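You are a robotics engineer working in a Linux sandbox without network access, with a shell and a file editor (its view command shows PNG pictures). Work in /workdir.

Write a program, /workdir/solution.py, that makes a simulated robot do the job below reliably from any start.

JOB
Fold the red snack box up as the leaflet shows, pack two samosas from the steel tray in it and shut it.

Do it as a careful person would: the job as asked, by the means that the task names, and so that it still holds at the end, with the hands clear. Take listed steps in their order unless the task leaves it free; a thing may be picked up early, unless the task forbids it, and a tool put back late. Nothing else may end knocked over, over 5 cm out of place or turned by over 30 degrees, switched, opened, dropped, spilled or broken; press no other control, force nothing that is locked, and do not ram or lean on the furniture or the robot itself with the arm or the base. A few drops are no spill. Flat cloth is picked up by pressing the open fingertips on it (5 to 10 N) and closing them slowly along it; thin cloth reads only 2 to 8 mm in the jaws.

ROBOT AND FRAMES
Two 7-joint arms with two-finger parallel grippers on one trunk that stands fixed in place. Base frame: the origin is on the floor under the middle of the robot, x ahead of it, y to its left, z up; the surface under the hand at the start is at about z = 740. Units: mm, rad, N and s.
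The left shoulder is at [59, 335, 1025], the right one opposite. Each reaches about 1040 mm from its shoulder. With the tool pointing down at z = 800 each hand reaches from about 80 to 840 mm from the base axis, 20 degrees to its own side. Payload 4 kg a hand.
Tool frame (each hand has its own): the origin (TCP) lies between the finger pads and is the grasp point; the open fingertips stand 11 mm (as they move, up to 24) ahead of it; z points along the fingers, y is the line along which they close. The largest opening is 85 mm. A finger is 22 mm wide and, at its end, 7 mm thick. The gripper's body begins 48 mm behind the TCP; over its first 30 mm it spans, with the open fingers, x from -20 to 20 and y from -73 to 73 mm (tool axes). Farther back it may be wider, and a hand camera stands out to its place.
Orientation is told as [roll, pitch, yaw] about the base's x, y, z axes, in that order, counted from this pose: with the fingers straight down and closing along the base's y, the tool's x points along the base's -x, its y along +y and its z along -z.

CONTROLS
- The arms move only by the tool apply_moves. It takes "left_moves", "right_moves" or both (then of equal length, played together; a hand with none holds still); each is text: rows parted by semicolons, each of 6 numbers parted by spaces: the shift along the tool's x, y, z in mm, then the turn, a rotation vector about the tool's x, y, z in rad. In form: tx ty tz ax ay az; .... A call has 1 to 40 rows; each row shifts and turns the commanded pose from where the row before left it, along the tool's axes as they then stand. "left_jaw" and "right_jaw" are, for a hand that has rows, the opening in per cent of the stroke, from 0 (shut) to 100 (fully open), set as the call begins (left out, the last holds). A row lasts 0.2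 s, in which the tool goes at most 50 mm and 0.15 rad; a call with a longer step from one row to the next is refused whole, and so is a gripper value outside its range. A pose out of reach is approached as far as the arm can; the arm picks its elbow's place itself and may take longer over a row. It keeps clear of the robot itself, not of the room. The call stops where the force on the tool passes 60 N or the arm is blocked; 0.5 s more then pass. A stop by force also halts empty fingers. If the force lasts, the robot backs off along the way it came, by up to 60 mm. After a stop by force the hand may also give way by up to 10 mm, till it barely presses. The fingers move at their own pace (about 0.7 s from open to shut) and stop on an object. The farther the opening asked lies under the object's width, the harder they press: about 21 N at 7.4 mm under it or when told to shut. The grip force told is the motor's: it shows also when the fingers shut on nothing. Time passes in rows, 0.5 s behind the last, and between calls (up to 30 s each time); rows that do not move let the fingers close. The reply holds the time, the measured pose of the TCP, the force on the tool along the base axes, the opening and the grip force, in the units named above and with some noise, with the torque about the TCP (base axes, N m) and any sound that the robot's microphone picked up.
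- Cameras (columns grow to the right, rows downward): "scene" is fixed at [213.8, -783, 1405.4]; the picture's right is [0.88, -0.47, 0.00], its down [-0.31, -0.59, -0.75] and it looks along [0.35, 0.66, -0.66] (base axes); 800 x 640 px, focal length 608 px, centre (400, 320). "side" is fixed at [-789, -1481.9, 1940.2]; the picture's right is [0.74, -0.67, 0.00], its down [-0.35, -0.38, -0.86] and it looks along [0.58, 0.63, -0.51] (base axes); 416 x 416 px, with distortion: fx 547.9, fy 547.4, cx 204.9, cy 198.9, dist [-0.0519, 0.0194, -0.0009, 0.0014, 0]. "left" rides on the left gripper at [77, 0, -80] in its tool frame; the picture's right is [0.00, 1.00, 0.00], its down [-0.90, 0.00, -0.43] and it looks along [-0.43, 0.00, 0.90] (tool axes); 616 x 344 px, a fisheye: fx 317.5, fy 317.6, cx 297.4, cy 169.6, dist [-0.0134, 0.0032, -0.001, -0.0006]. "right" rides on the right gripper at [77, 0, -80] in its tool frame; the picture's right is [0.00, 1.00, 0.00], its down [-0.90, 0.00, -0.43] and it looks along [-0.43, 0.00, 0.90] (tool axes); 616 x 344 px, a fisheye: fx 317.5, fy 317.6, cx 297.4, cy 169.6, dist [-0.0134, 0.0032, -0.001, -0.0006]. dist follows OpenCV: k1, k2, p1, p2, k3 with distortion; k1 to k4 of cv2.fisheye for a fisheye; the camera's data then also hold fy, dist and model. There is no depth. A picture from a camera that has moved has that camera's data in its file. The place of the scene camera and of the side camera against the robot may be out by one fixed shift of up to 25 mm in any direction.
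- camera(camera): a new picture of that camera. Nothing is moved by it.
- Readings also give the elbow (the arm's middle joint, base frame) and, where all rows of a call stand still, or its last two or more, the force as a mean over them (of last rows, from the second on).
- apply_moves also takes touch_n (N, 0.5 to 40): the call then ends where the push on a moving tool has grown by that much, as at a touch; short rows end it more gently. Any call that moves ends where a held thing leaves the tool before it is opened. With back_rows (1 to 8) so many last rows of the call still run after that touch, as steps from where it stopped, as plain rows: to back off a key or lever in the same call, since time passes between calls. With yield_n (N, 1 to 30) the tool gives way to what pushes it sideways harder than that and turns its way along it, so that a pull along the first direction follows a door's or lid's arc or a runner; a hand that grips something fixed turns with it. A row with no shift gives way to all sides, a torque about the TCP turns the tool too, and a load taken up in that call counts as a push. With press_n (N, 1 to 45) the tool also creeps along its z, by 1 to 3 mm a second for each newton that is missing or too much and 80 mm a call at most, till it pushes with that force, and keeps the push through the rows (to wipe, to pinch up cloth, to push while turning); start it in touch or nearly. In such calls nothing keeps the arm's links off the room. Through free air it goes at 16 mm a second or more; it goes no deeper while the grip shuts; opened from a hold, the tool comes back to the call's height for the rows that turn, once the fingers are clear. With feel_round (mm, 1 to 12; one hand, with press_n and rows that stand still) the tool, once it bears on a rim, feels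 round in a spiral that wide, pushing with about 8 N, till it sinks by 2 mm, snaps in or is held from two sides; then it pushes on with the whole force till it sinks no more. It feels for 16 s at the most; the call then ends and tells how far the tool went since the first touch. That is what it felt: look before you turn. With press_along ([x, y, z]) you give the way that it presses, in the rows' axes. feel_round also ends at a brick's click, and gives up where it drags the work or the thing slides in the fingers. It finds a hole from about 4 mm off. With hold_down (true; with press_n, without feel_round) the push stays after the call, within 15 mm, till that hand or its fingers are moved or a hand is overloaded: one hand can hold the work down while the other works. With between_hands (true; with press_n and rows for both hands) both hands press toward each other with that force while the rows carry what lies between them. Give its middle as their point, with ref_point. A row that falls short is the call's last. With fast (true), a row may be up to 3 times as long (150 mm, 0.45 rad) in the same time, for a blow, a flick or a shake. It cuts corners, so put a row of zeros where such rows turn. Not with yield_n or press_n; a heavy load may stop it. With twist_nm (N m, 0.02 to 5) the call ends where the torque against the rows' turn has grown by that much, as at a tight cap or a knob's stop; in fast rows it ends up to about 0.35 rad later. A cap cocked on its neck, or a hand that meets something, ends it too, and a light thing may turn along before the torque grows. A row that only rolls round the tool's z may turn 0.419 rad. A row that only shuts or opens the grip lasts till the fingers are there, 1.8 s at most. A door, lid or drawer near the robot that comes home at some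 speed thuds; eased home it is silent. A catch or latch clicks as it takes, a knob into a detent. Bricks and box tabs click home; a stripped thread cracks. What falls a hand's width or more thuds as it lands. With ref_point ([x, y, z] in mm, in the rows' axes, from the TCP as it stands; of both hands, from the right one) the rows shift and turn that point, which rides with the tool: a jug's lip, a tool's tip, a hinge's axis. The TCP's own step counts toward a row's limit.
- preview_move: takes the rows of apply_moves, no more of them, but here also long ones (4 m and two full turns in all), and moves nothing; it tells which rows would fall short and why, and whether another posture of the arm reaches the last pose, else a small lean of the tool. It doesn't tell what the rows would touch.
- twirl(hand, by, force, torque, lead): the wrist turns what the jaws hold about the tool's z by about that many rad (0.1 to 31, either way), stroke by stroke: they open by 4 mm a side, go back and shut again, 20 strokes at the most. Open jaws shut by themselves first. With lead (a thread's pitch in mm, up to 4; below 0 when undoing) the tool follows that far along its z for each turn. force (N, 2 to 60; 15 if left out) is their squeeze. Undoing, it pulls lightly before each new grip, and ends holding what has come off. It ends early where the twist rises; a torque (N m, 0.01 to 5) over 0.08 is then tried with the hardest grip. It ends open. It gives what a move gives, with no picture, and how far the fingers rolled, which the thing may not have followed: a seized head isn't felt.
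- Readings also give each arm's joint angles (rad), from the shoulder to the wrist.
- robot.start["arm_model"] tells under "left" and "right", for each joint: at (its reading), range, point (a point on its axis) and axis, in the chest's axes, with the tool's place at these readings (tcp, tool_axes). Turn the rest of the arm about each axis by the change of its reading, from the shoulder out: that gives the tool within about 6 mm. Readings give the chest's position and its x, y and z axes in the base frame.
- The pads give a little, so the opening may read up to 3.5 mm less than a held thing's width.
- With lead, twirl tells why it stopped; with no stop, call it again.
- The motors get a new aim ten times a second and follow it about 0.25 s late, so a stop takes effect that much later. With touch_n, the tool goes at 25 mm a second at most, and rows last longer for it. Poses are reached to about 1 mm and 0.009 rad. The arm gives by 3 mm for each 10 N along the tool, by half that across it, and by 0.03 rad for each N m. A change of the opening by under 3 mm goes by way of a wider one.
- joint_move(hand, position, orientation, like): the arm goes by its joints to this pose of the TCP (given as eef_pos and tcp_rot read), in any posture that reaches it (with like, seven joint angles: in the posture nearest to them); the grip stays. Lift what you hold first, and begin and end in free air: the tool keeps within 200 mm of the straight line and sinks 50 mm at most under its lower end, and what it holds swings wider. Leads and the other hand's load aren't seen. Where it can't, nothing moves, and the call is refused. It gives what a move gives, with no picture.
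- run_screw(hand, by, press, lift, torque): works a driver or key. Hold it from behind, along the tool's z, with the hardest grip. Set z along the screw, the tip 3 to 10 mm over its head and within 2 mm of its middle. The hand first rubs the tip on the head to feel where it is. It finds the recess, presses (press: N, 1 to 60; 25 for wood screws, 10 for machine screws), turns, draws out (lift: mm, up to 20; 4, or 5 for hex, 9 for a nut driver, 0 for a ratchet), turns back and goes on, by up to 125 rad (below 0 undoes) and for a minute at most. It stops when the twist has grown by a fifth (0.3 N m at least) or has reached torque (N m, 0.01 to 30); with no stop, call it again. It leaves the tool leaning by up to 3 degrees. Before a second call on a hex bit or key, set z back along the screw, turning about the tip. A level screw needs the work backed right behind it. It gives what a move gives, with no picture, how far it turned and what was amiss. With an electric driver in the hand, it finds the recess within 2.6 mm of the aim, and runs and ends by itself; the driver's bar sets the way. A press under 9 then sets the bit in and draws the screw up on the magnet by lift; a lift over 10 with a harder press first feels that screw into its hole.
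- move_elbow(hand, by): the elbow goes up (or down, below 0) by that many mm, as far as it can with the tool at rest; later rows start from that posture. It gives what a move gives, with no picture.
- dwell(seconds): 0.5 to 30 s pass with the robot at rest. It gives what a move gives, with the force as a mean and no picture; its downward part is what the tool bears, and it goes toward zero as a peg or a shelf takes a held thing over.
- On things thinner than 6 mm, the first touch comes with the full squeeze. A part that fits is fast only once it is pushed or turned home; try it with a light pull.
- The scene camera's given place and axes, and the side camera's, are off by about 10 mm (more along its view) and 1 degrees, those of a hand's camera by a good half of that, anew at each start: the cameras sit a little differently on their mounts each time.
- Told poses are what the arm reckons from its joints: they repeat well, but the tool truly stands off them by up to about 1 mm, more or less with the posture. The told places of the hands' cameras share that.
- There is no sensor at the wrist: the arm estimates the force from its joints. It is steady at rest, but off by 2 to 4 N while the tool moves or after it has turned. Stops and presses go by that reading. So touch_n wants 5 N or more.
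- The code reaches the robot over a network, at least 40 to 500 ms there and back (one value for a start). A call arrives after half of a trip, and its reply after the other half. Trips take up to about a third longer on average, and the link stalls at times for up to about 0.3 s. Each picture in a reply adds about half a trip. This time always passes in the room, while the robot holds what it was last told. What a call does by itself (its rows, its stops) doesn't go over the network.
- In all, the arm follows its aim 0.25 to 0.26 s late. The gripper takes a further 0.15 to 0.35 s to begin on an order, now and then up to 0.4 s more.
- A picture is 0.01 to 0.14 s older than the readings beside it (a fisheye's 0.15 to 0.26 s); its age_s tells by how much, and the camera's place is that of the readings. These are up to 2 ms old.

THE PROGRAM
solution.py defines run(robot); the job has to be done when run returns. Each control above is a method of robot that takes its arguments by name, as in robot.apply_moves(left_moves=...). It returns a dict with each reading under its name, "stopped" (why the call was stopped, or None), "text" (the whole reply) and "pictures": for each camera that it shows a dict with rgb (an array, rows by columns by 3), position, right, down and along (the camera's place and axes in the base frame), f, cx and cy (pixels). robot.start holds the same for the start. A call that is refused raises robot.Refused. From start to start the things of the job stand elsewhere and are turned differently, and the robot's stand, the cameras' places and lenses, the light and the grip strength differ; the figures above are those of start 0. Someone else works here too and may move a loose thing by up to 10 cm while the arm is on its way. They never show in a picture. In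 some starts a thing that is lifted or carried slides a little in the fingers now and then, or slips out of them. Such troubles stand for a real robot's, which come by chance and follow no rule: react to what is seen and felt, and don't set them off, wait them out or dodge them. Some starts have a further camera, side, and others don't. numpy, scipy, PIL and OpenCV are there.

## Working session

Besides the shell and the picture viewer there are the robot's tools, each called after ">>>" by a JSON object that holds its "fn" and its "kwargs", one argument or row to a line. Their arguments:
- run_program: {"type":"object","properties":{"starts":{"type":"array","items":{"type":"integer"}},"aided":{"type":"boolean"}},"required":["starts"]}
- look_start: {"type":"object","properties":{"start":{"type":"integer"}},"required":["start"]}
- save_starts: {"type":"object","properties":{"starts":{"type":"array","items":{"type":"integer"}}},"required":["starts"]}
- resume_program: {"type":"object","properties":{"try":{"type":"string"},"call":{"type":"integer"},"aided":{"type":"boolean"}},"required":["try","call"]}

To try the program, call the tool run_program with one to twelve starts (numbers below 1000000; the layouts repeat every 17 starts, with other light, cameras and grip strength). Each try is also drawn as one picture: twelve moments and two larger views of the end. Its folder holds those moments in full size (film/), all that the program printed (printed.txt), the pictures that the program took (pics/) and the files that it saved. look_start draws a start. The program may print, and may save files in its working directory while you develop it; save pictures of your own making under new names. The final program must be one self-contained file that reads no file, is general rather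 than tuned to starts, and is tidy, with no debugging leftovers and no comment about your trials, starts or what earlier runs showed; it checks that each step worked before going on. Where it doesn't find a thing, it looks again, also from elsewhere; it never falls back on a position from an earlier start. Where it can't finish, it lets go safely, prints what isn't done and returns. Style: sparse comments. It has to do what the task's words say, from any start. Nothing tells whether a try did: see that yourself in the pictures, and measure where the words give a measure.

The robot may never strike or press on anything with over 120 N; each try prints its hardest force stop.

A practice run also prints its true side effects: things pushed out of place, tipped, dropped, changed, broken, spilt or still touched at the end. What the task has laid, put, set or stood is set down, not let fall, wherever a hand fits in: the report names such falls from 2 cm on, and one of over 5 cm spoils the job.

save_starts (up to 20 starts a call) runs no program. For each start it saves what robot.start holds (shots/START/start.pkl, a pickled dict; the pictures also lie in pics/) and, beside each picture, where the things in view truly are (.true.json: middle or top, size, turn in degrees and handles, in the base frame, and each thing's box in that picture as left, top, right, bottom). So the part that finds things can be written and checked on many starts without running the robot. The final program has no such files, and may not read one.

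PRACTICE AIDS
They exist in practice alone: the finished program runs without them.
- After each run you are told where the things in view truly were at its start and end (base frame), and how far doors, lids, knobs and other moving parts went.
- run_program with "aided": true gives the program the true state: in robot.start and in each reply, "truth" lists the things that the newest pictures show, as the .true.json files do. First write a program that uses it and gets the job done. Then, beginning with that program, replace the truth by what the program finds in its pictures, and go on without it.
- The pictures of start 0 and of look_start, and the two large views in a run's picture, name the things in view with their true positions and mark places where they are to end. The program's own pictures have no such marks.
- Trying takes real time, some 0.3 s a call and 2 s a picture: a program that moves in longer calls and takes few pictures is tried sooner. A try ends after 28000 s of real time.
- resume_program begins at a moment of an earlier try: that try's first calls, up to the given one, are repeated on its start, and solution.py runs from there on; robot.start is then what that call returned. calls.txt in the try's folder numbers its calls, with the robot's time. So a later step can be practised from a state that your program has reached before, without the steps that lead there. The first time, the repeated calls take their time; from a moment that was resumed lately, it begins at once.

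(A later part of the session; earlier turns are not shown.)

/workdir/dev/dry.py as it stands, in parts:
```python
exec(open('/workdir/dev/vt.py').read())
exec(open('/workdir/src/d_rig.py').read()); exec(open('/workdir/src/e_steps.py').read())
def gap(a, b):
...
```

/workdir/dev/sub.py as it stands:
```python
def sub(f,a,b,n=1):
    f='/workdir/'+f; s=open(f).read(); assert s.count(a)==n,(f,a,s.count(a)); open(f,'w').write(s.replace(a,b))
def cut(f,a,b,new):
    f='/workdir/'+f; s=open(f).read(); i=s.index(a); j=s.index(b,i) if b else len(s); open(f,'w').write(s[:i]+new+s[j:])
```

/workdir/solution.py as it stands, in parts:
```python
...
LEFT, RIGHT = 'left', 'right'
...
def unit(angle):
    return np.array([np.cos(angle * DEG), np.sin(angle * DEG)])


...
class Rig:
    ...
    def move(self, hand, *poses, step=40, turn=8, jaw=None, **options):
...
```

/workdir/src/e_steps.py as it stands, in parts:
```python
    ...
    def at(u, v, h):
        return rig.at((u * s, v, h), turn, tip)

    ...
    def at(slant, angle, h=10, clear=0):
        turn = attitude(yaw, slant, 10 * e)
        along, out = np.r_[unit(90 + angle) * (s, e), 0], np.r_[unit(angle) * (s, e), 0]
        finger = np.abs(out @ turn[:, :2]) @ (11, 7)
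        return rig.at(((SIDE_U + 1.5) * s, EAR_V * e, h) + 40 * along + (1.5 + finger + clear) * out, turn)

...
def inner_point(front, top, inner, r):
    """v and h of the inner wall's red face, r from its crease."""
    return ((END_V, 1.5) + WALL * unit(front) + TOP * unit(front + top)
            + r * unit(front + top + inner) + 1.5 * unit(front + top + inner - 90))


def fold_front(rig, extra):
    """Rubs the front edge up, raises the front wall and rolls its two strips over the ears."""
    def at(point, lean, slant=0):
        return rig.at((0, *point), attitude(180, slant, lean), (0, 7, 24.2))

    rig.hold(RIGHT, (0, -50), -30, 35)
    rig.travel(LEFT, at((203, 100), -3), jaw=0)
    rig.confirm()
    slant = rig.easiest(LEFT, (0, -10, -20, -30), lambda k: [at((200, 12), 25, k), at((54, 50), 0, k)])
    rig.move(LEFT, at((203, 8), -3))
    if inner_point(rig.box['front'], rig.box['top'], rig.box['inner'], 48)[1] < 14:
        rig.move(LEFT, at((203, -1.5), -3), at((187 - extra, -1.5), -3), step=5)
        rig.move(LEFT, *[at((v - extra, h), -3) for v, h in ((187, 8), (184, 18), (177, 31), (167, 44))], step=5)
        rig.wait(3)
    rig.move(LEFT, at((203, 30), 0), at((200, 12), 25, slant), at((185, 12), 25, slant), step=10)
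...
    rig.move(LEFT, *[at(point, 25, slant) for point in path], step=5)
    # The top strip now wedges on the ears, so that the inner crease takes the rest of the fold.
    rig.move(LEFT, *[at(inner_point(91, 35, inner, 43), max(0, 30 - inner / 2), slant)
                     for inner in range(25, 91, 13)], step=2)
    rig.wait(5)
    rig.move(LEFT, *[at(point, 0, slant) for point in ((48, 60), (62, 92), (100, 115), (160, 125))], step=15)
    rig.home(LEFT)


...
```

```bash
cd /workdir && cat > /tmp/e6.py <<'EOF'
exec(open('/workdir/dev/sub.py').read())
cut('src/e_steps.py','    path = [inner_point(a, 21, 9, 48)','    rig.move(LEFT, *[at(point, 25, slant) for point in path]','''    path = [inner_point(a, 21, 9, 48) - (16 - a / 10) * unit(65) for a in (10, 20, 30)]
    path += [inner_point(a, 22, 9, np.interp(a, (50, 90), (37, 42))) for a in range(45, 101, 11)]
''')
EOF
python3 /tmp/e6.py && sed -n 86,92p src/e_steps.py && ./mk.py final && rm -rf /tmp/src_070 && cp -r src /tmp/src_070; wc -l solution.py; grep -nE 'open\(|truth|pickle|print\(|import ' solution.py | cut -c1-140; awk 'length>120{print FILENAME": "FNR}' solution.py; sed -n '165,172p' runs/069_start443/calls.txt | cut -c1-160; python3 -c "print([(s,s%17) for s in range(1003,1013)])"
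```

```text
        rig.move(LEFT, *[at((v - extra, h), -3) for v, h in ((187, 8), (184, 18), (177, 31), (167, 44))], step=5)
        rig.wait(3)
    rig.move(LEFT, at((203, 30), 0), at((200, 12), 25, slant), at((185, 12), 25, slant), step=10)
    path = [inner_point(a, 21, 9, 48) - (16 - a / 10) * unit(65) for a in (10, 20, 30)]
    path += [inner_point(a, 22, 9, np.interp(a, (50, 90), (37, 42))) for a in range(45, 101, 11)]
    rig.move(LEFT, *[at(point, 25, slant) for point in path], step=5)
    # The top strip now wedges on the ears, so that the inner crease takes the rest of the fold.
1395 solution.py
6:from collections import namedtuple
7:from contextlib import suppress
8:from functools import partial
10:import cv2
11:import numpy as np
12:from scipy.spatial.transform import Rotation
1390:        print('The box is folded, holds two samosas and is shut.')
1395:        print('Stopped: %s. Not done: %s.' % (trouble, ', '.join(step.name for step in steps)))
165 348.9 s camera
166 350.4 s apply_moves
167 352.3 s apply_moves
168 355.3 s apply_moves
169 359.0 s dwell
170 361.6 s apply_moves
171 369.9 s apply_moves
172 376.5 s apply_moves
[(1003, 0), (1004, 1), (1005, 2), (1006, 3), (1007, 4), (1008, 5), (1009, 6), (1010, 7), (1011, 8), (1012, 9)]
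```

>>> {"fn": "run_program", "kwargs": {
  "starts": [1003,1004,1005,1006,1007,1008,1009,1010,1011,1012],
  "aided": false
}}

```text
start 1003: the program ran to its end; ended at 897 s after 441 calls; force stops 0; side effects: none; picture: runs/070_start1003/film.png
truly, at the start (base frame, mm): red snack box middle [446.0, -165.0, 741.0], turned 172.0 degrees; samosa middle [562.0, 237.0, 753.0], turned 166.0 degrees; red snack box inside top [446.0, -167.0, 743.0], turned 172.0 degrees; samosa middle [552.0, 155.0, 753.0], turned 6.0 degrees; steel tray middle [559.0, 197.0, 745.0], turned -6.0 degrees; red snack box left side middle [566.0, -183.0, 741.0], turned to 0.0 degrees (shut 90.0, open 0.0); red snack box left back ear middle [550.0, -297.0, 741.0], turned to 0.0 degrees (shut 90.0, open 0.0); red snack box back wall middle [430.0, -280.0, 741.0], turned to -0.0 degrees (shut 90.0, open 0.0); red snack box front wall middle [463.0, -50.0, 741.0], turned to -0.0 degrees (shut 90.0, open 0.0); red snack box left front ear middle [583.0, -66.0, 741.0], turned to -0.0 degrees (shut 90.0, open 0.0); red snack box inner wall middle [471.0, 5.0, 741.0], turned to -0.0 degrees (shut 90.0, open 0.0); leaflet middle [783.0, -174.0, 873.0], turned -95.0 degrees; red snack box right side middle [327.0, -148.0, 741.0], turned to 0.0 degrees (shut 90.0, open 0.0); red snack box wall top middle [467.0, -23.0, 741.0], turned to -0.0 degrees (shut 90.0, open 0.0); red snack box right back ear middle [310.0, -262.0, 741.0], turned to 0.0 degrees (shut 90.0, open 0.0); red snack box left lid wing middle [523.0, -409.0, 741.0], turned to 0.0 degrees (shut 90.0, open 0.0)
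truly, at the end (base frame, mm): red snack box middle [466.0, -175.0, 741.0], turned 179.0 degrees; samosa middle [497.0, -168.0, 752.0], turned 59.0 degrees; red snack box inside top [466.0, -176.0, 743.0], turned 179.0 degrees; samosa middle [428.0, -178.0, 752.0], turned 179.0 degrees; red snack box wall top middle [467.0, -86.0, 791.0], turned to 89.7 degrees (shut 90.0, open 0.0); red snack box lid flap middle [467.0, -94.0, 769.0], turned to 86.7 degrees (shut 90.0, open 0.0); red snack box right front ear middle [401.0, -85.0, 765.0], turned to 89.6 degrees (shut 90.0, open 0.0); red snack box front wall middle [467.0, -83.0, 766.0], turned to 89.4 degrees (shut 90.0, open 0.0); red snack box inner wall middle [467.0, -90.0, 766.0], turned to 89.4 degrees (shut 90.0, open 0.0); red snack box lid middle [466.0, -182.0, 790.0], turned to 92.9 degrees (shut 90.0, open 0.0); red snack box back wall middle [464.0, -267.0, 766.0], turned to 87.4 degrees (shut 90.0, open 0.0); red snack box right back ear middle [396.0, -262.0, 765.0], turned to 89.5 degrees (shut 90.0, open 0.0); red snack box left front ear middle [534.0, -87.0, 766.0], turned to 89.6 degrees (shut 90.0, open 0.0); red snack box right lid wing middle [375.0, -177.0, 771.0], turned to 93.8 degrees (shut 90.0, open 0.0); red snack box right side middle [370.0, -173.0, 766.0], turned to 91.5 degrees (shut 90.0, open 0.0); red snack box left back ear middle [533.0, -264.0, 766.0], turned to 89.5 degrees (shut 90.0, open 0.0)
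truly, parts that move: red snack box left side turns from 90 (shut) to 0 (open) degrees: 0 at the start, 0 to 138.1 on the way, 90.5 at the end; red snack box left back ear turns from 90 (shut) to 0 (open) degrees: 0 at the start, -7.3 to 153.6 on the way, 89.5 at the end; red snack box back wall turns from 90 (shut) to 0 (open) degrees: -0 at the start, -1.1 to 90.6 on the way, 87.4 at the end; red snack box front wall turns from 90 (shut) to 0 (open) degrees: -0 at the start, -0.1 to 91.9 on the way, 89.4 at the end; red snack box left front ear turns from 90 (shut) to 0 (open) degrees: -0 at the start, -7.3 to 137.2 on the way, 89.6 at the end; red snack box inner wall turns from 90 (shut) to 0 (open) degrees: -0 at the start, -0 to 121.7 on the way, 89.4 at the end; red snack box right side turns from 90 (shut) to 0 (open) degrees: 0 at the start, 0 to 140.9 on the way, 91.5 at the end; red snack box wall top turns from 90 (shut) to 0 (open) degrees: -0 at the start, -0 to 94.6 on the way, 89.7 at the end
The box is folded, holds two samosas and is shut.

start 1004: the program ran to its end; ended at 952 s after 439 calls; force stops 0; side effects: none; picture: runs/070_start1004/film.png
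truly, at the start (base frame, mm): red snack box middle [423.0, -137.0, 741.0], turned -145.0 degrees; samosa middle [388.0, 223.0, 753.0], turned -77.0 degrees; red snack box inside top [424.0, -139.0, 743.0], turned -145.0 degrees; samosa middle [470.0, 224.0, 753.0], turned 83.0 degrees; red snack box back wall middle [489.0, -233.0, 741.0], turned to -0.0 degrees (shut 90.0, open 0.0); red snack box left back ear middle [589.0, -164.0, 741.0], turned to 0.0 degrees (shut 90.0, open 0.0); red snack box left side middle [523.0, -68.0, 741.0], turned to 0.0 degrees (shut 90.0, open 0.0); red snack box lid middle [553.0, -324.0, 741.0], turned to 0.0 degrees (shut 90.0, open 0.0); leaflet middle [731.0, -51.0, 873.0], turned -75.0 degrees; red snack box left lid wing middle [646.0, -264.0, 741.0], turned to 0.0 degrees (shut 90.0, open 0.0); red snack box right back ear middle [390.0, -301.0, 741.0], turned to 0.0 degrees (shut 90.0, open 0.0); red snack box right side middle [324.0, -206.0, 741.0], turned to 0.0 degrees (shut 90.0, open 0.0); steel tray middle [430.0, 222.0, 745.0], turned -89.0 degrees; red snack box front wall middle [357.0, -42.0, 741.0], turned to -0.0 degrees (shut 90.0, open 0.0); red snack box right lid wing middle [463.0, -390.0, 741.0], turned to 0.0 degrees (shut 90.0, open 0.0); red snack box left front ear middle [456.0, 28.0, 741.0], turned to -0.0 degrees (shut 90.0, open 0.0)
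truly, at the end (base frame, mm): red snack box middle [440.0, -143.0, 741.0], turned -179.0 degrees; samosa middle [474.0, -138.0, 752.0], turned 61.0 degrees; red snack box inside top [440.0, -145.0, 743.0], turned -179.0 degrees; samosa middle [408.0, -138.0, 752.0], turned -60.0 degrees; red snack box wall top middle [438.0, -55.0, 791.0], turned to 89.7 degrees (shut 90.0, open 0.0); red snack box right front ear middle [371.0, -56.0, 766.0], turned to 89.6 degrees (shut 90.0, open 0.0); red snack box front wall middle [438.0, -52.0, 766.0], turned to 89.4 degrees (shut 90.0, open 0.0); red snack box inner wall middle [438.0, -59.0, 766.0], turned to 89.6 degrees (shut 90.0, open 0.0); red snack box lid flap middle [438.0, -63.0, 767.0], turned to 85.9 degrees (shut 90.0, open 0.0); red snack box lid middle [440.0, -150.0, 789.0], turned to 93.5 degrees (shut 90.0, open 0.0); red snack box back wall middle [442.0, -236.0, 766.0], turned to 87.5 degrees (shut 90.0, open 0.0); red snack box right back ear middle [372.0, -233.0, 766.0], turned to 89.4 degrees (shut 90.0, open 0.0); red snack box left front ear middle [506.0, -54.0, 766.0], turned to 89.6 degrees (shut 90.0, open 0.0); red snack box right lid wing middle [348.0, -149.0, 770.0], turned to 91.5 degrees (shut 90.0, open 0.0); red snack box right side middle [343.0, -145.0, 766.0], turned to 89.4 degrees (shut 90.0, open 0.0); red snack box left back ear middle [511.0, -231.0, 766.0], turned to 89.4 degrees (shut 90.0, open 0.0)
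truly, parts that move: red snack box back wall turns from 90 (shut) to 0 (open) degrees: -0 at the start, -2.3 to 90.6 on the way, 87.5 at the end; red snack box left back ear turns from 90 (shut) to 0 (open) degrees: 0 at the start, -6.9 to 152.7 on the way, 89.4 at the end; red snack box left side turns from 90 (shut) to 0 (open) degrees: 0 at the start, 0 to 137.9 on the way, 89.4 at the end; red snack box lid turns from 90 (shut) to 0 (open) degrees: 0 at the start, -1.1 to 93.5 on the way, 93.5 at the end; red snack box left lid wing turns from 90 (shut) to 0 (open) degrees: 0 at the start, 0 to 161.4 on the way, 94.1 at the end; red snack box right back ear turns from 90 (shut) to 0 (open) degrees: 0 at the start, -11.5 to 160.5 on the way, 89.4 at the end; red snack box right side turns from 90 (shut) to 0 (open) degrees: 0 at the start, 0 to 140.1 on the way, 89.4 at the end; red snack box front wall turns from 90 (shut) to 0 (open) degrees: -0 at the start, -0.1 to 92.1 on the way, 89.4 at the end
The box is folded, holds two samosas and is shut.

start 1005: the program ran to its end; ended at 843 s after 441 calls; force stops 0; side effects: none; picture: runs/070_start1005/film.png
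truly, at the start (base frame, mm): red snack box middle [411.0, -70.0, 741.0], turned -162.0 degrees; samosa middle [412.0, 261.0, 753.0], turned -96.0 degrees; red snack box inside top [412.0, -72.0, 743.0], turned -162.0 degrees; samosa middle [494.0, 263.0, 753.0], turned 104.0 degrees; steel tray middle [452.0, 263.0, 745.0], turned 92.0 degrees; red baby t-shirt middle [673.0, 417.0, 760.0], its own corners (two of the hem, then the upper outer ends) [[629.0, 438.0, 741.0], [661.0, 435.0, 742.0], [611.0, 448.0, 743.0], [704.0, 363.0, 741.0]], the middle of its top edge [680.0, 486.0, 742.0], 28% lying open; red snack box back wall middle [448.0, -180.0, 741.0], turned to -0.0 degrees (shut 90.0, open 0.0); red snack box left back ear middle [562.0, -142.0, 741.0], turned to 0.0 degrees (shut 90.0, open 0.0); red snack box right back ear middle [333.0, -218.0, 741.0], turned to 0.0 degrees (shut 90.0, open 0.0); red snack box left side middle [526.0, -32.0, 741.0], turned to 0.0 degrees (shut 90.0, open 0.0); red snack box right side middle [296.0, -108.0, 741.0], turned to 0.0 degrees (shut 90.0, open 0.0); red snack box lid middle [483.0, -286.0, 741.0], turned to 0.0 degrees (shut 90.0, open 0.0); red snack box left front ear middle [489.0, 79.0, 741.0], turned to -0.0 degrees (shut 90.0, open 0.0); red snack box left lid wing middle [589.0, -254.0, 741.0], turned to 0.0 degrees (shut 90.0, open 0.0); red snack box right lid wing middle [378.0, -324.0, 741.0], turned to 0.0 degrees (shut 90.0, open 0.0); red snack box front wall middle [374.0, 40.0, 741.0], turned to -0.0 degrees (shut 90.0, open 0.0)
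truly, at the end (base frame, mm): red snack box middle [424.0, -65.0, 741.0], turned -175.0 degrees; samosa middle [472.0, -79.0, 752.0], turned -116.0 degrees; red snack box inside top [425.0, -67.0, 743.0], turned -175.0 degrees; samosa middle [379.0, -85.0, 752.0], turned 125.0 degrees; red snack box wall top middle [417.0, 23.0, 791.0], turned to 88.5 degrees (shut 90.0, open 0.0); red snack box right front ear middle [349.0, 17.0, 766.0], turned to 89.6 degrees (shut 90.0, open 0.0); red snack box front wall middle [416.0, 27.0, 766.0], turned to 89.4 degrees (shut 90.0, open 0.0); red snack box lid flap middle [417.0, 15.0, 769.0], turned to 86.6 degrees (shut 90.0, open 0.0); red snack box inner wall middle [417.0, 19.0, 767.0], turned to 90.7 degrees (shut 90.0, open 0.0); red snack box lid middle [425.0, -72.0, 790.0], turned to 93.1 degrees (shut 90.0, open 0.0); red snack box right back ear middle [363.0, -159.0, 766.0], turned to 89.4 degrees (shut 90.0, open 0.0); red snack box back wall middle [432.0, -157.0, 766.0], turned to 87.5 degrees (shut 90.0, open 0.0); red snack box left front ear middle [484.0, 29.0, 766.0], turned to 89.6 degrees (shut 90.0, open 0.0); red snack box right lid wing middle [336.0, -77.0, 771.0], turned to 97.7 degrees (shut 90.0, open 0.0); red snack box right side middle [328.0, -73.0, 766.0], turned to 89.3 degrees (shut 90.0, open 0.0); red snack box left back ear middle [501.0, -147.0, 766.0], turned to 89.5 degrees (shut 90.0, open 0.0)
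truly, parts that move: red snack box back wall turns from 90 (shut) to 0 (open) degrees: -0 at the start, -2.2 to 90.5 on the way, 87.5 at the end; red snack box left back ear turns from 90 (shut) to 0 (open) degrees: 0 at the start, -9.4 to 152.1 on the way, 89.5 at the end; red snack box right back ear turns from 90 (shut) to 0 (open) degrees: 0 at the start, -10.2 to 162.7 on the way, 89.4 at the end; red snack box left side turns from 90 (shut) to 0 (open) degrees: 0 at the start, 0 to 139.1 on the way, 89.3 at the end; red snack box right side turns from 90 (shut) to 0 (open) degrees: 0 at the start, -0.1 to 139.5 on the way, 89.3 at the end; red snack box lid turns from 90 (shut) to 0 (open) degrees: 0 at the start, -1.1 to 93.1 on the way, 93.1 at the end; red snack box left front ear turns from 90 (shut) to 0 (open) degrees: -0 at the start, -9.4 to 138.3 on the way, 89.6 at the end; red snack box left lid wing turns from 90 (shut) to 0 (open) degrees: 0 at the start, 0 to 161.8 on the way, 94.7 at the end
The box is folded, holds two samosas and is shut.

start 1006: the program ran to its end; ended at 998 s after 454 calls; force stops 0; side effects: none; picture: runs/070_start1006/film.png
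truly, at the start (base frame, mm): red snack box middle [495.0, -103.0, 741.0], turned 168.0 degrees; samosa middle [527.0, 289.0, 753.0], turned 133.0 degrees; red snack box inside top [494.0, -105.0, 743.0], turned 168.0 degrees; samosa middle [474.0, 226.0, 753.0], turned -27.0 degrees; steel tray middle [502.0, 258.0, 745.0], turned -39.0 degrees; red snack box back wall middle [471.0, -217.0, 741.0], turned to -0.0 degrees (shut 90.0, open 0.0); red snack box left back ear middle [589.0, -241.0, 741.0], turned to 0.0 degrees (shut 90.0, open 0.0); red snack box left side middle [613.0, -128.0, 741.0], turned to 0.0 degrees (shut 90.0, open 0.0); red snack box inner wall middle [530.0, 65.0, 741.0], turned to -0.0 degrees (shut 90.0, open 0.0); red snack box lid middle [448.0, -326.0, 741.0], turned to 0.0 degrees (shut 90.0, open 0.0); red snack box right back ear middle [353.0, -192.0, 741.0], turned to 0.0 degrees (shut 90.0, open 0.0); red snack box left lid wing middle [556.0, -352.0, 741.0], turned to 0.0 degrees (shut 90.0, open 0.0); red snack box wall top middle [524.0, 38.0, 741.0], turned to -0.0 degrees (shut 90.0, open 0.0); red snack box right side middle [376.0, -78.0, 741.0], turned to 0.0 degrees (shut 90.0, open 0.0); red snack box right front ear middle [400.0, 36.0, 741.0], turned to -0.0 degrees (shut 90.0, open 0.0); red snack box front wall middle [518.0, 11.0, 741.0], turned to -0.0 degrees (shut 90.0, open 0.0)
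truly, at the end (base frame, mm): red snack box middle [504.0, -108.0, 741.0], turned 178.0 degrees; samosa middle [538.0, -127.0, 752.0], turned 115.0 degrees; red snack box inside top [504.0, -110.0, 743.0], turned 178.0 degrees; samosa middle [466.0, -109.0, 752.0], turned -1.0 degrees; red snack box wall top middle [508.0, -20.0, 791.0], turned to 86.8 degrees (shut 90.0, open 0.0); red snack box right front ear middle [440.0, -17.0, 766.0], turned to 89.6 degrees (shut 90.0, open 0.0); red snack box front wall middle [508.0, -16.0, 766.0], turned to 89.4 degrees (shut 90.0, open 0.0); red snack box inner wall middle [507.0, -24.0, 767.0], turned to 92.3 degrees (shut 90.0, open 0.0); red snack box lid flap middle [507.0, -28.0, 767.0], turned to 86.2 degrees (shut 90.0, open 0.0); red snack box back wall middle [501.0, -201.0, 766.0], turned to 87.5 degrees (shut 90.0, open 0.0); red snack box lid middle [504.0, -115.0, 789.0], turned to 93.5 degrees (shut 90.0, open 0.0); red snack box right back ear middle [432.0, -194.0, 766.0], turned to 89.5 degrees (shut 90.0, open 0.0); red snack box left front ear middle [575.0, -22.0, 766.0], turned to 89.6 degrees (shut 90.0, open 0.0); red snack box right lid wing middle [413.0, -109.0, 770.0], turned to 91.3 degrees (shut 90.0, open 0.0); red snack box right side middle [408.0, -105.0, 766.0], turned to 89.4 degrees (shut 90.0, open 0.0); red snack box left back ear middle [570.0, -199.0, 766.0], turned to 89.5 degrees (shut 90.0, open 0.0)
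truly, parts that move: red snack box back wall turns from 90 (shut) to 0 (open) degrees: -0 at the start, -2.1 to 90.5 on the way, 87.5 at the end; red snack box left back ear turns from 90 (shut) to 0 (open) degrees: 0 at the start, -6 to 154 on the way, 89.5 at the end; red snack box left side turns from 90 (shut) to 0 (open) degrees: 0 at the start, 0 to 137.5 on the way, 89.4 at the end; red snack box inner wall turns from 90 (shut) to 0 (open) degrees: -0 at the start, -0 to 121.1 on the way, 92.3 at the end; red snack box lid turns from 90 (shut) to 0 (open) degrees: 0 at the start, -1 to 93.5 on the way, 93.5 at the end; red snack box right back ear turns from 90 (shut) to 0 (open) degrees: 0 at the start, -14.9 to 153.8 on the way, 89.5 at the end; red snack box left lid wing turns from 90 (shut) to 0 (open) degrees: 0 at the start, 0 to 157.1 on the way, 91.5 at the end; red snack box wall top turns from 90 (shut) to 0 (open) degrees: -0 at the start, -0 to 90.9 on the way, 86.8 at the end
The box is folded, holds two samosas and is shut.

start 1007: the program ran to its end; ended at 958 s after 440 calls; force stops 0; side effects: none; picture: runs/070_start1007/film.png
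truly, at the start (base frame, mm): red snack box middle [457.0, -39.0, 741.0], turned 167.0 degrees; samosa middle [464.0, 284.0, 753.0], turned -56.0 degrees; red snack box inside top [456.0, -41.0, 743.0], turned 167.0 degrees; samosa middle [527.0, 339.0, 753.0], turned 144.0 degrees; red snack box back wall middle [432.0, -152.0, 741.0], turned to -0.0 degrees (shut 90.0, open 0.0); steel tray middle [494.0, 312.0, 745.0], turned 132.0 degrees; red snack box left side middle [575.0, -65.0, 741.0], turned to 0.0 degrees (shut 90.0, open 0.0); red snack box right side middle [339.0, -13.0, 741.0], turned to 0.0 degrees (shut 90.0, open 0.0); red snack box front wall middle [482.0, 75.0, 741.0], turned to -0.0 degrees (shut 90.0, open 0.0); red snack box left back ear middle [550.0, -178.0, 741.0], turned to 0.0 degrees (shut 90.0, open 0.0); red snack box right back ear middle [314.0, -126.0, 741.0], turned to 0.0 degrees (shut 90.0, open 0.0); red snack box wall top middle [488.0, 102.0, 741.0], turned to -0.0 degrees (shut 90.0, open 0.0); red snack box left front ear middle [600.0, 50.0, 741.0], turned to -0.0 degrees (shut 90.0, open 0.0); red snack box right front ear middle [364.0, 102.0, 741.0], turned to -0.0 degrees (shut 90.0, open 0.0); red snack box inner wall middle [494.0, 129.0, 741.0], turned to 0.0 degrees (shut 90.0, open 0.0); red snack box lid middle [408.0, -261.0, 741.0], turned to 0.0 degrees (shut 90.0, open 0.0)
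truly, at the end (base frame, mm): red snack box middle [461.0, -46.0, 741.0], turned 176.0 degrees; samosa middle [491.0, -65.0, 752.0], turned 115.0 degrees; red snack box inside top [461.0, -47.0, 743.0], turned 176.0 degrees; samosa middle [430.0, -40.0, 752.0], turned -64.0 degrees; red snack box wall top middle [467.0, 43.0, 791.0], turned to 88.1 degrees (shut 90.0, open 0.0); red snack box right front ear middle [399.0, 47.0, 766.0], turned to 89.6 degrees (shut 90.0, open 0.0); red snack box front wall middle [467.0, 46.0, 766.0], turned to 89.4 degrees (shut 90.0, open 0.0); red snack box inner wall middle [466.0, 39.0, 767.0], turned to 91.1 degrees (shut 90.0, open 0.0); red snack box lid flap middle [466.0, 35.0, 767.0], turned to 86.1 degrees (shut 90.0, open 0.0); red snack box back wall middle [455.0, -138.0, 766.0], turned to 87.5 degrees (shut 90.0, open 0.0); red snack box right back ear middle [386.0, -129.0, 766.0], turned to 89.4 degrees (shut 90.0, open 0.0); red snack box lid middle [460.0, -53.0, 789.0], turned to 93.6 degrees (shut 90.0, open 0.0); red snack box left front ear middle [534.0, 38.0, 766.0], turned to 89.6 degrees (shut 90.0, open 0.0); red snack box right lid wing middle [371.0, -44.0, 770.0], turned to 96.6 degrees (shut 90.0, open 0.0); red snack box right side middle [364.0, -39.0, 766.0], turned to 89.4 degrees (shut 90.0, open 0.0); red snack box left back ear middle [524.0, -138.0, 766.0], turned to 89.5 degrees (shut 90.0, open 0.0)
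truly, parts that move: red snack box back wall turns from 90 (shut) to 0 (open) degrees: -0 at the start, -2.1 to 90.5 on the way, 87.5 at the end; red snack box left side turns from 90 (shut) to 0 (open) degrees: 0 at the start, 0 to 138.3 on the way, 89.4 at the end; red snack box right side turns from 90 (shut) to 0 (open) degrees: 0 at the start, 0 to 141.4 on the way, 89.4 at the end; red snack box front wall turns from 90 (shut) to 0 (open) degrees: -0 at the start, -0.1 to 92.2 on the way, 89.4 at the end; red snack box left back ear turns from 90 (shut) to 0 (open) degrees: 0 at the start, -7.7 to 153.4 on the way, 89.5 at the end; red snack box right back ear turns from 90 (shut) to 0 (open) degrees: 0 at the start, -14.3 to 153.2 on the way, 89.4 at the end; red snack box wall top turns from 90 (shut) to 0 (open) degrees: -0 at the start, -0 to 91.9 on the way, 88.1 at the end; red snack box left front ear turns from 90 (shut) to 0 (open) degrees: -0 at the start, -7.7 to 137.7 on the way, 89.6 at the end
The box is folded, holds two samosas and is shut.

start 1008: the program ran to its end; ended at 902 s after 440 calls; force stops 0; side effects: none; picture: runs/070_start1008/film.png
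truly, at the start (base frame, mm): red snack box middle [408.0, -256.0, 741.0], turned 165.0 degrees; samosa middle [335.0, 89.0, 753.0], turned -44.0 degrees; red snack box inside top [407.0, -258.0, 743.0], turned 165.0 degrees; samosa middle [385.0, 155.0, 753.0], turned 156.0 degrees; red snack box left back ear middle [496.0, -399.0, 741.0], turned to 0.0 degrees (shut 90.0, open 0.0); red snack box left side middle [525.0, -287.0, 741.0], turned to 0.0 degrees (shut 90.0, open 0.0); steel tray middle [358.0, 122.0, 745.0], turned 144.0 degrees; red snack box back wall middle [378.0, -369.0, 741.0], turned to -0.0 degrees (shut 90.0, open 0.0); red snack box left lid wing middle [457.0, -508.0, 741.0], turned to 0.0 degrees (shut 90.0, open 0.0); red snack box inner wall middle [451.0, -90.0, 741.0], turned to 0.0 degrees (shut 90.0, open 0.0); red snack box right front ear middle [321.0, -112.0, 741.0], turned to -0.0 degrees (shut 90.0, open 0.0); red snack box wall top middle [444.0, -117.0, 741.0], turned to -0.0 degrees (shut 90.0, open 0.0); red snack box lid middle [350.0, -476.0, 741.0], turned to 0.0 degrees (shut 90.0, open 0.0); red snack box front wall middle [437.0, -144.0, 741.0], turned to -0.0 degrees (shut 90.0, open 0.0); red snack box left front ear middle [555.0, -173.0, 741.0], turned to -0.0 degrees (shut 90.0, open 0.0); red snack box right back ear middle [262.0, -338.0, 741.0], turned to 0.0 degrees (shut 90.0, open 0.0)
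truly, at the end (base frame, mm): red snack box middle [448.0, -262.0, 741.0], turned 173.0 degrees; samosa middle [480.0, -285.0, 752.0], turned 114.0 degrees; red snack box inside top [447.0, -264.0, 743.0], turned 173.0 degrees; samosa middle [417.0, -252.0, 752.0], turned -67.0 degrees; red snack box wall top middle [458.0, -174.0, 791.0], turned to 89.9 degrees (shut 90.0, open 0.0); red snack box right front ear middle [392.0, -167.0, 766.0], turned to 89.6 degrees (shut 90.0, open 0.0); red snack box front wall middle [459.0, -171.0, 766.0], turned to 89.4 degrees (shut 90.0, open 0.0); red snack box inner wall middle [458.0, -178.0, 766.0], turned to 89.2 degrees (shut 90.0, open 0.0); red snack box lid flap middle [457.0, -183.0, 767.0], turned to 86.1 degrees (shut 90.0, open 0.0); red snack box lid middle [447.0, -269.0, 789.0], turned to 93.6 degrees (shut 90.0, open 0.0); red snack box right back ear middle [369.0, -342.0, 766.0], turned to 89.5 degrees (shut 90.0, open 0.0); red snack box back wall middle [437.0, -354.0, 766.0], turned to 87.5 degrees (shut 90.0, open 0.0); red snack box left front ear middle [525.0, -183.0, 766.0], turned to 89.6 degrees (shut 90.0, open 0.0); red snack box right lid wing middle [357.0, -256.0, 770.0], turned to 94.8 degrees (shut 90.0, open 0.0); red snack box right side middle [352.0, -251.0, 766.0], turned to 90.3 degrees (shut 90.0, open 0.0); red snack box left back ear middle [506.0, -359.0, 766.0], turned to 89.4 degrees (shut 90.0, open 0.0)
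truly, parts that move: red snack box left back ear turns from 90 (shut) to 0 (open) degrees: 0 at the start, -8.8 to 152.6 on the way, 89.4 at the end; red snack box left side turns from 90 (shut) to 0 (open) degrees: 0 at the start, 0 to 138.8 on the way, 89.4 at the end; red snack box back wall turns from 90 (shut) to 0 (open) degrees: -0 at the start, -2.1 to 90.7 on the way, 87.5 at the end; red snack box left lid wing turns from 90 (shut) to 0 (open) degrees: 0 at the start, 0 to 172 on the way, 100.5 at the end; red snack box inner wall turns from 90 (shut) to 0 (open) degrees: 0 at the start, 0 to 120.9 on the way, 89.2 at the end; red snack box right front ear turns from 90 (shut) to 0 (open) degrees: -0 at the start, -12 to 135 on the way, 89.6 at the end; red snack box wall top turns from 90 (shut) to 0 (open) degrees: -0 at the start, -0 to 94.8 on the way, 89.9 at the end; red snack box lid turns from 90 (shut) to 0 (open) degrees: 0 at the start, -1 to 93.6 on the way, 93.6 at the end
The box is folded, holds two samosas and is shut.

start 1009: the program ran to its end; ended at 993 s after 449 calls; force stops 0; side effects: none; picture: runs/070_start1009/film.png
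truly, at the start (base frame, mm): red snack box middle [481.0, -151.0, 741.0], turned 161.0 degrees; samosa middle [358.0, 136.0, 753.0], turned -32.0 degrees; red snack box inside top [480.0, -152.0, 743.0], turned 161.0 degrees; samosa middle [416.0, 195.0, 753.0], turned 128.0 degrees; steel tray middle [388.0, 165.0, 745.0], turned -44.0 degrees; red snack box inner wall middle [537.0, 12.0, 741.0], turned to -0.0 degrees (shut 90.0, open 0.0); red snack box back wall middle [443.0, -261.0, 741.0], turned to -0.0 degrees (shut 90.0, open 0.0); red snack box left back ear middle [558.0, -299.0, 741.0], turned to 0.0 degrees (shut 90.0, open 0.0); red snack box wall top middle [528.0, -14.0, 741.0], turned to -0.0 degrees (shut 90.0, open 0.0); red snack box right front ear middle [405.0, 0.0, 741.0], turned to -0.0 degrees (shut 90.0, open 0.0); red snack box lid middle [407.0, -366.0, 741.0], turned to 0.0 degrees (shut 90.0, open 0.0); red snack box left side middle [596.0, -190.0, 741.0], turned to 0.0 degrees (shut 90.0, open 0.0); red snack box front wall middle [519.0, -41.0, 741.0], turned to -0.0 degrees (shut 90.0, open 0.0); red snack box left lid wing middle [511.0, -405.0, 741.0], turned to 0.0 degrees (shut 90.0, open 0.0); red baby t-shirt middle [723.0, 317.0, 760.0], its own corners (two of the hem, then the upper outer ends) [[679.0, 338.0, 741.0], [711.0, 335.0, 742.0], [661.0, 348.0, 743.0], [754.0, 263.0, 741.0]], the middle of its top edge [730.0, 386.0, 742.0], 28% lying open; red snack box right back ear middle [329.0, -221.0, 741.0], turned to 0.0 degrees (shut 90.0, open 0.0)
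truly, at the end (base frame, mm): red snack box middle [474.0, -148.0, 741.0], turned 174.0 degrees; samosa middle [505.0, -166.0, 752.0], turned 114.0 degrees; red snack box inside top [474.0, -150.0, 743.0], turned 174.0 degrees; samosa middle [437.0, -148.0, 752.0], turned -8.0 degrees; red snack box wall top middle [483.0, -60.0, 791.0], turned to 87.6 degrees (shut 90.0, open 0.0); red snack box right front ear middle [416.0, -53.0, 766.0], turned to 89.6 degrees (shut 90.0, open 0.0); red snack box front wall middle [483.0, -57.0, 766.0], turned to 89.4 degrees (shut 90.0, open 0.0); red snack box inner wall middle [483.0, -64.0, 767.0], turned to 91.6 degrees (shut 90.0, open 0.0); red snack box lid flap middle [482.0, -68.0, 767.0], turned to 86.1 degrees (shut 90.0, open 0.0); red snack box back wall middle [464.0, -240.0, 766.0], turned to 87.5 degrees (shut 90.0, open 0.0); red snack box right back ear middle [396.0, -229.0, 766.0], turned to 89.5 degrees (shut 90.0, open 0.0); red snack box lid middle [473.0, -155.0, 789.0], turned to 93.6 degrees (shut 90.0, open 0.0); red snack box left front ear middle [550.0, -67.0, 766.0], turned to 89.6 degrees (shut 90.0, open 0.0); red snack box right lid wing middle [383.0, -143.0, 770.0], turned to 92.5 degrees (shut 90.0, open 0.0); red snack box right side middle [378.0, -138.0, 766.0], turned to 89.4 degrees (shut 90.0, open 0.0); red snack box left back ear middle [534.0, -243.0, 766.0], turned to 89.5 degrees (shut 90.0, open 0.0)
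truly, parts that move: red snack box inner wall turns from 90 (shut) to 0 (open) degrees: -0 at the start, -0 to 121 on the way, 91.6 at the end; red snack box back wall turns from 90 (shut) to 0 (open) degrees: -0 at the start, -2.2 to 90.6 on the way, 87.5 at the end; red snack box left back ear turns from 90 (shut) to 0 (open) degrees: 0 at the start, -6.6 to 154.6 on the way, 89.5 at the end; red snack box wall top turns from 90 (shut) to 0 (open) degrees: -0 at the start, -0 to 92.2 on the way, 87.6 at the end; red snack box right front ear turns from 90 (shut) to 0 (open) degrees: -0 at the start, -14.2 to 134 on the way, 89.6 at the end; red snack box lid turns from 90 (shut) to 0 (open) degrees: 0 at the start, -1 to 93.6 on the way, 93.6 at the end; red snack box left side turns from 90 (shut) to 0 (open) degrees: 0 at the start, 0 to 137.8 on the way, 89.4 at the end; red snack box front wall turns from 90 (shut) to 0 (open) degrees: -0 at the start, -0.1 to 91.9 on the way, 89.4 at the end
The box is folded, holds two samosas and is shut.

start 1010: the program ran to its end; ended at 860 s after 442 calls; force stops 0; side effects: none; picture: runs/070_start1010/film.png
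truly, at the start (base frame, mm): red snack box middle [432.0, -73.0, 741.0], turned 152.0 degrees; samosa middle [405.0, 344.0, 753.0], turned -167.0 degrees; red snack box inside top [431.0, -75.0, 743.0], turned 152.0 degrees; samosa middle [434.0, 267.0, 753.0], turned 33.0 degrees; leaflet middle [718.0, -33.0, 873.0], turned -81.0 degrees; red snack box left side middle [539.0, -129.0, 741.0], turned to 0.0 degrees (shut 90.0, open 0.0); steel tray middle [421.0, 307.0, 745.0], turned 21.0 degrees; red snack box left front ear middle [593.0, -25.0, 741.0], turned to -0.0 degrees (shut 90.0, open 0.0); red snack box left back ear middle [485.0, -232.0, 741.0], turned to 0.0 degrees (shut 90.0, open 0.0); red snack box front wall middle [485.0, 30.0, 741.0], turned to -0.0 degrees (shut 90.0, open 0.0); red snack box wall top middle [498.0, 55.0, 741.0], turned to -0.0 degrees (shut 90.0, open 0.0); red snack box back wall middle [378.0, -176.0, 741.0], turned to -0.0 degrees (shut 90.0, open 0.0); red snack box inner wall middle [511.0, 79.0, 741.0], turned to 0.0 degrees (shut 90.0, open 0.0); red baby t-shirt middle [673.0, 367.0, 760.0], its own corners (two of the hem, then the upper outer ends) [[629.0, 388.0, 741.0], [661.0, 385.0, 742.0], [611.0, 398.0, 743.0], [704.0, 313.0, 741.0]], the middle of its top edge [680.0, 436.0, 742.0], 28% lying open; red snack box right front ear middle [379.0, 87.0, 741.0], turned to -0.0 degrees (shut 90.0, open 0.0); red snack box right side middle [324.0, -17.0, 741.0], turned to 0.0 degrees (shut 90.0, open 0.0)
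truly, at the end (base frame, mm): red snack box middle [430.0, -71.0, 741.0], turned 177.0 degrees; samosa middle [461.0, -65.0, 752.0], turned 55.0 degrees; red snack box inside top [430.0, -73.0, 743.0], turned 177.0 degrees; samosa middle [394.0, -74.0, 752.0], turned 177.0 degrees; red snack box wall top middle [434.0, 17.0, 791.0], turned to 88.2 degrees (shut 90.0, open 0.0); red snack box right front ear middle [367.0, 20.0, 766.0], turned to 89.6 degrees (shut 90.0, open 0.0); red snack box front wall middle [435.0, 20.0, 766.0], turned to 89.4 degrees (shut 90.0, open 0.0); red snack box lid flap middle [434.0, 9.0, 768.0], turned to 86.3 degrees (shut 90.0, open 0.0); red snack box inner wall middle [434.0, 13.0, 767.0], turned to 91.0 degrees (shut 90.0, open 0.0); red snack box back wall middle [426.0, -164.0, 766.0], turned to 87.5 degrees (shut 90.0, open 0.0); red snack box right back ear middle [357.0, -156.0, 766.0], turned to 89.4 degrees (shut 90.0, open 0.0); red snack box lid middle [430.0, -78.0, 789.0], turned to 93.3 degrees (shut 90.0, open 0.0); red snack box left front ear middle [502.0, 14.0, 766.0], turned to 89.6 degrees (shut 90.0, open 0.0); red snack box right lid wing middle [339.0, -71.0, 770.0], turned to 92.4 degrees (shut 90.0, open 0.0); red snack box right side middle [334.0, -67.0, 766.0], turned to 89.4 degrees (shut 90.0, open 0.0); red snack box left back ear middle [495.0, -163.0, 766.0], turned to 89.4 degrees (shut 90.0, open 0.0)
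truly, parts that move: red snack box left side turns from 90 (shut) to 0 (open) degrees: 0 at the start, 0 to 138.5 on the way, 89.4 at the end; red snack box left front ear turns from 90 (shut) to 0 (open) degrees: -0 at the start, -8.1 to 136.8 on the way, 89.6 at the end; red snack box left back ear turns from 90 (shut) to 0 (open) degrees: 0 at the start, -8.1 to 152 on the way, 89.4 at the end; red snack box front wall turns from 90 (shut) to 0 (open) degrees: -0 at the start, -0.1 to 91.9 on the way, 89.4 at the end; red snack box wall top turns from 90 (shut) to 0 (open) degrees: -0 at the start, -0 to 92.5 on the way, 88.2 at the end; red snack box back wall turns from 90 (shut) to 0 (open) degrees: -0 at the start, -2.2 to 90.5 on the way, 87.5 at the end; red snack box inner wall turns from 90 (shut) to 0 (open) degrees: 0 at the start, 0 to 121.7 on the way, 91 at the end; red snack box right front ear turns from 90 (shut) to 0 (open) degrees: -0 at the start, -14.1 to 135.3 on the way, 89.6 at the end
The box is folded, holds two samosas and is shut.

start 1011: the program ran to its end; ended at 710 s after 358 calls; force stops 0; side effects: none; picture: runs/070_start1011/film.png
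truly, at the start (base frame, mm): red snack box middle [480.0, -325.0, 741.0], turned 168.0 degrees; samosa middle [480.0, 34.0, 753.0], turned -41.0 degrees; red snack box inside top [480.0, -327.0, 743.0], turned 168.0 degrees; samosa middle [526.0, 104.0, 753.0], turned 159.0 degrees; red snack box back wall middle [455.0, -439.0, 741.0], turned to -0.0 degrees (shut 90.0, open 0.0); red snack box left back ear middle [574.0, -464.0, 741.0], turned to 0.0 degrees (shut 90.0, open 0.0); red snack box left side middle [599.0, -351.0, 741.0], turned to 0.0 degrees (shut 90.0, open 0.0); steel tray middle [501.0, 69.0, 745.0], turned 147.0 degrees; red snack box right back ear middle [337.0, -412.0, 741.0], turned to 0.0 degrees (shut 90.0, open 0.0); red snack box right side middle [362.0, -299.0, 741.0], turned to 0.0 degrees (shut 90.0, open 0.0); red snack box lid middle [432.0, -547.0, 741.0], turned to 0.0 degrees (shut 90.0, open 0.0); red snack box front wall middle [505.0, -212.0, 741.0], turned to -0.0 degrees (shut 90.0, open 0.0); red snack box left lid wing middle [540.0, -574.0, 741.0], turned to 0.0 degrees (shut 90.0, open 0.0); red snack box right lid wing middle [322.0, -527.0, 741.0], turned to 0.0 degrees (shut 90.0, open 0.0); red snack box left front ear middle [624.0, -236.0, 741.0], turned to -0.0 degrees (shut 90.0, open 0.0); red snack box wall top middle [511.0, -184.0, 741.0], turned to -0.0 degrees (shut 90.0, open 0.0)
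truly, at the end (base frame, mm): red snack box middle [488.0, -378.0, 741.0], turned 175.0 degrees; samosa middle [480.0, 34.0, 753.0], turned -41.0 degrees; red snack box inside top [487.0, -379.0, 743.0], turned 175.0 degrees; samosa middle [526.0, 104.0, 753.0], turned 159.0 degrees; red snack box wall top middle [496.0, -289.0, 790.0], turned to 90.6 degrees (shut 90.0, open 0.0); red snack box front wall middle [496.0, -286.0, 766.0], turned to 89.4 degrees (shut 90.0, open 0.0); red snack box inner wall middle [495.0, -293.0, 766.0], turned to 88.6 degrees (shut 90.0, open 0.0); red snack box left front ear middle [563.0, -296.0, 766.0], turned to 89.6 degrees (shut 90.0, open 0.0); red snack box right front ear middle [428.0, -283.0, 766.0], turned to 89.6 degrees (shut 90.0, open 0.0); red snack box lid flap middle [461.0, -672.0, 872.0], turned to 0.9 degrees (shut 90.0, open 0.0); leaflet middle [755.0, -218.0, 873.0], turned -94.0 degrees; red snack box lid middle [469.0, -583.0, 814.0], turned to 2.6 degrees (shut 90.0, open 0.0); red snack box left lid wing middle [579.0, -596.0, 815.0], turned to 0.0 degrees (shut 90.0, open 0.0); red snack box left side middle [584.0, -386.0, 766.0], turned to 89.5 degrees (shut 90.0, open 0.0); red snack box right side middle [391.0, -369.0, 766.0], turned to 89.5 degrees (shut 90.0, open 0.0); red snack box right lid wing middle [358.0, -576.0, 815.0], turned to 0.0 degrees (shut 90.0, open 0.0)
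truly, parts that move: red snack box back wall turns from 90 (shut) to 0 (open) degrees: -0 at the start, -2.2 to 90.5 on the way, 30.5 at the end; red snack box left back ear turns from 90 (shut) to 0 (open) degrees: 0 at the start, -7 to 153.2 on the way, 88.9 at the end; red snack box left side turns from 90 (shut) to 0 (open) degrees: 0 at the start, -0.1 to 138 on the way, 89.5 at the end; red snack box right back ear turns from 90 (shut) to 0 (open) degrees: 0 at the start, -14.1 to 153.9 on the way, 89.2 at the end; red snack box right side turns from 90 (shut) to 0 (open) degrees: 0 at the start, 0 to 141.3 on the way, 89.5 at the end; red snack box lid turns from 90 (shut) to 0 (open) degrees: 0 at the start, -1.1 to 17.7 on the way, 2.6 at the end; red snack box front wall turns from 90 (shut) to 0 (open) degrees: -0 at the start, -0.1 to 92 on the way, 89.4 at the end; red snack box left lid wing turns from 90 (shut) to 0 (open) degrees: 0 at the start, 0 to 0.1 on the way, 0 at the end
Stopped: could not bend the far wing. Not done: bend the far wing, bend the near wing, crease the near wing, crease the far wing, bend the flap, pack two samosas, shut the lid.

start 1012: the program ran to its end; ended at 925 s after 445 calls; force stops 0; side effects: none; picture: runs/070_start1012/film.png
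truly, at the start (base frame, mm): red snack box middle [591.0, -158.0, 741.0], turned -158.0 degrees; samosa middle [465.0, 135.0, 753.0], turned -68.0 degrees; red snack box inside top [592.0, -160.0, 743.0], turned -158.0 degrees; samosa middle [537.0, 176.0, 753.0], turned 132.0 degrees; steel tray middle [499.0, 156.0, 745.0], turned 120.0 degrees; red snack box right back ear middle [521.0, -310.0, 741.0], turned to 0.0 degrees (shut 90.0, open 0.0); red snack box right side middle [479.0, -203.0, 741.0], turned to 0.0 degrees (shut 90.0, open 0.0); red snack box inner wall middle [528.0, 1.0, 741.0], turned to 0.0 degrees (shut 90.0, open 0.0); red snack box wall top middle [538.0, -24.0, 741.0], turned to -0.0 degrees (shut 90.0, open 0.0); red snack box right lid wing middle [573.0, -413.0, 741.0], turned to 0.0 degrees (shut 90.0, open 0.0); red snack box back wall middle [634.0, -266.0, 741.0], turned to -0.0 degrees (shut 90.0, open 0.0); red snack box front wall middle [548.0, -50.0, 741.0], turned to -0.0 degrees (shut 90.0, open 0.0); red snack box right front ear middle [435.0, -94.0, 741.0], turned to -0.0 degrees (shut 90.0, open 0.0); red snack box lid middle [675.0, -370.0, 741.0], turned to 0.0 degrees (shut 90.0, open 0.0); red snack box left front ear middle [661.0, -4.0, 741.0], turned to -0.0 degrees (shut 90.0, open 0.0); red snack box left back ear middle [746.0, -221.0, 741.0], turned to 0.0 degrees (shut 90.0, open 0.0)
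truly, at the end (base frame, mm): red snack box middle [512.0, -179.0, 741.0], turned 179.0 degrees; samosa middle [544.0, -196.0, 752.0], turned 118.0 degrees; red snack box inside top [512.0, -181.0, 743.0], turned 179.0 degrees; samosa middle [482.0, -173.0, 752.0], turned -62.0 degrees; red snack box wall top middle [514.0, -90.0, 791.0], turned to 88.5 degrees (shut 90.0, open 0.0); red snack box right front ear middle [447.0, -89.0, 766.0], turned to 89.6 degrees (shut 90.0, open 0.0); red snack box front wall middle [514.0, -87.0, 766.0], turned to 89.4 degrees (shut 90.0, open 0.0); red snack box lid flap middle [514.0, -99.0, 768.0], turned to 86.5 degrees (shut 90.0, open 0.0); red snack box inner wall middle [514.0, -94.0, 767.0], turned to 90.7 degrees (shut 90.0, open 0.0); red snack box back wall middle [510.0, -272.0, 766.0], turned to 87.5 degrees (shut 90.0, open 0.0); red snack box lid middle [512.0, -186.0, 789.0], turned to 93.2 degrees (shut 90.0, open 0.0); red snack box right back ear middle [441.0, -266.0, 766.0], turned to 89.4 degrees (shut 90.0, open 0.0); red snack box left front ear middle [582.0, -92.0, 766.0], turned to 89.6 degrees (shut 90.0, open 0.0); red snack box right lid wing middle [421.0, -181.0, 770.0], turned to 93.2 degrees (shut 90.0, open 0.0); red snack box right side middle [416.0, -177.0, 766.0], turned to 90.0 degrees (shut 90.0, open 0.0); red snack box left back ear middle [580.0, -269.0, 766.0], turned to 89.4 degrees (shut 90.0, open 0.0)
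truly, parts that move: red snack box right back ear turns from 90 (shut) to 0 (open) degrees: 0 at the start, -13.4 to 154.7 on the way, 89.4 at the end; red snack box right side turns from 90 (shut) to 0 (open) degrees: 0 at the start, 0 to 141 on the way, 90 at the end; red snack box inner wall turns from 90 (shut) to 0 (open) degrees: 0 at the start, 0 to 122.7 on the way, 90.7 at the end; red snack box wall top turns from 90 (shut) to 0 (open) degrees: -0 at the start, -0 to 92.8 on the way, 88.5 at the end; red snack box right lid wing turns from 90 (shut) to 0 (open) degrees: 0 at the start, -0.1 to 159.7 on the way, 93.2 at the end; red snack box back wall turns from 90 (shut) to 0 (open) degrees: -0 at the start, -2.1 to 90.5 on the way, 87.5 at the end; red snack box front wall turns from 90 (shut) to 0 (open) degrees: -0 at the start, -0.1 to 91.9 on the way, 89.4 at the end; red snack box right front ear turns from 90 (shut) to 0 (open) degrees: -0 at the start, -13.4 to 135.4 on the way, 89.6 at the end
The box is folded, holds two samosas and is shut.
```

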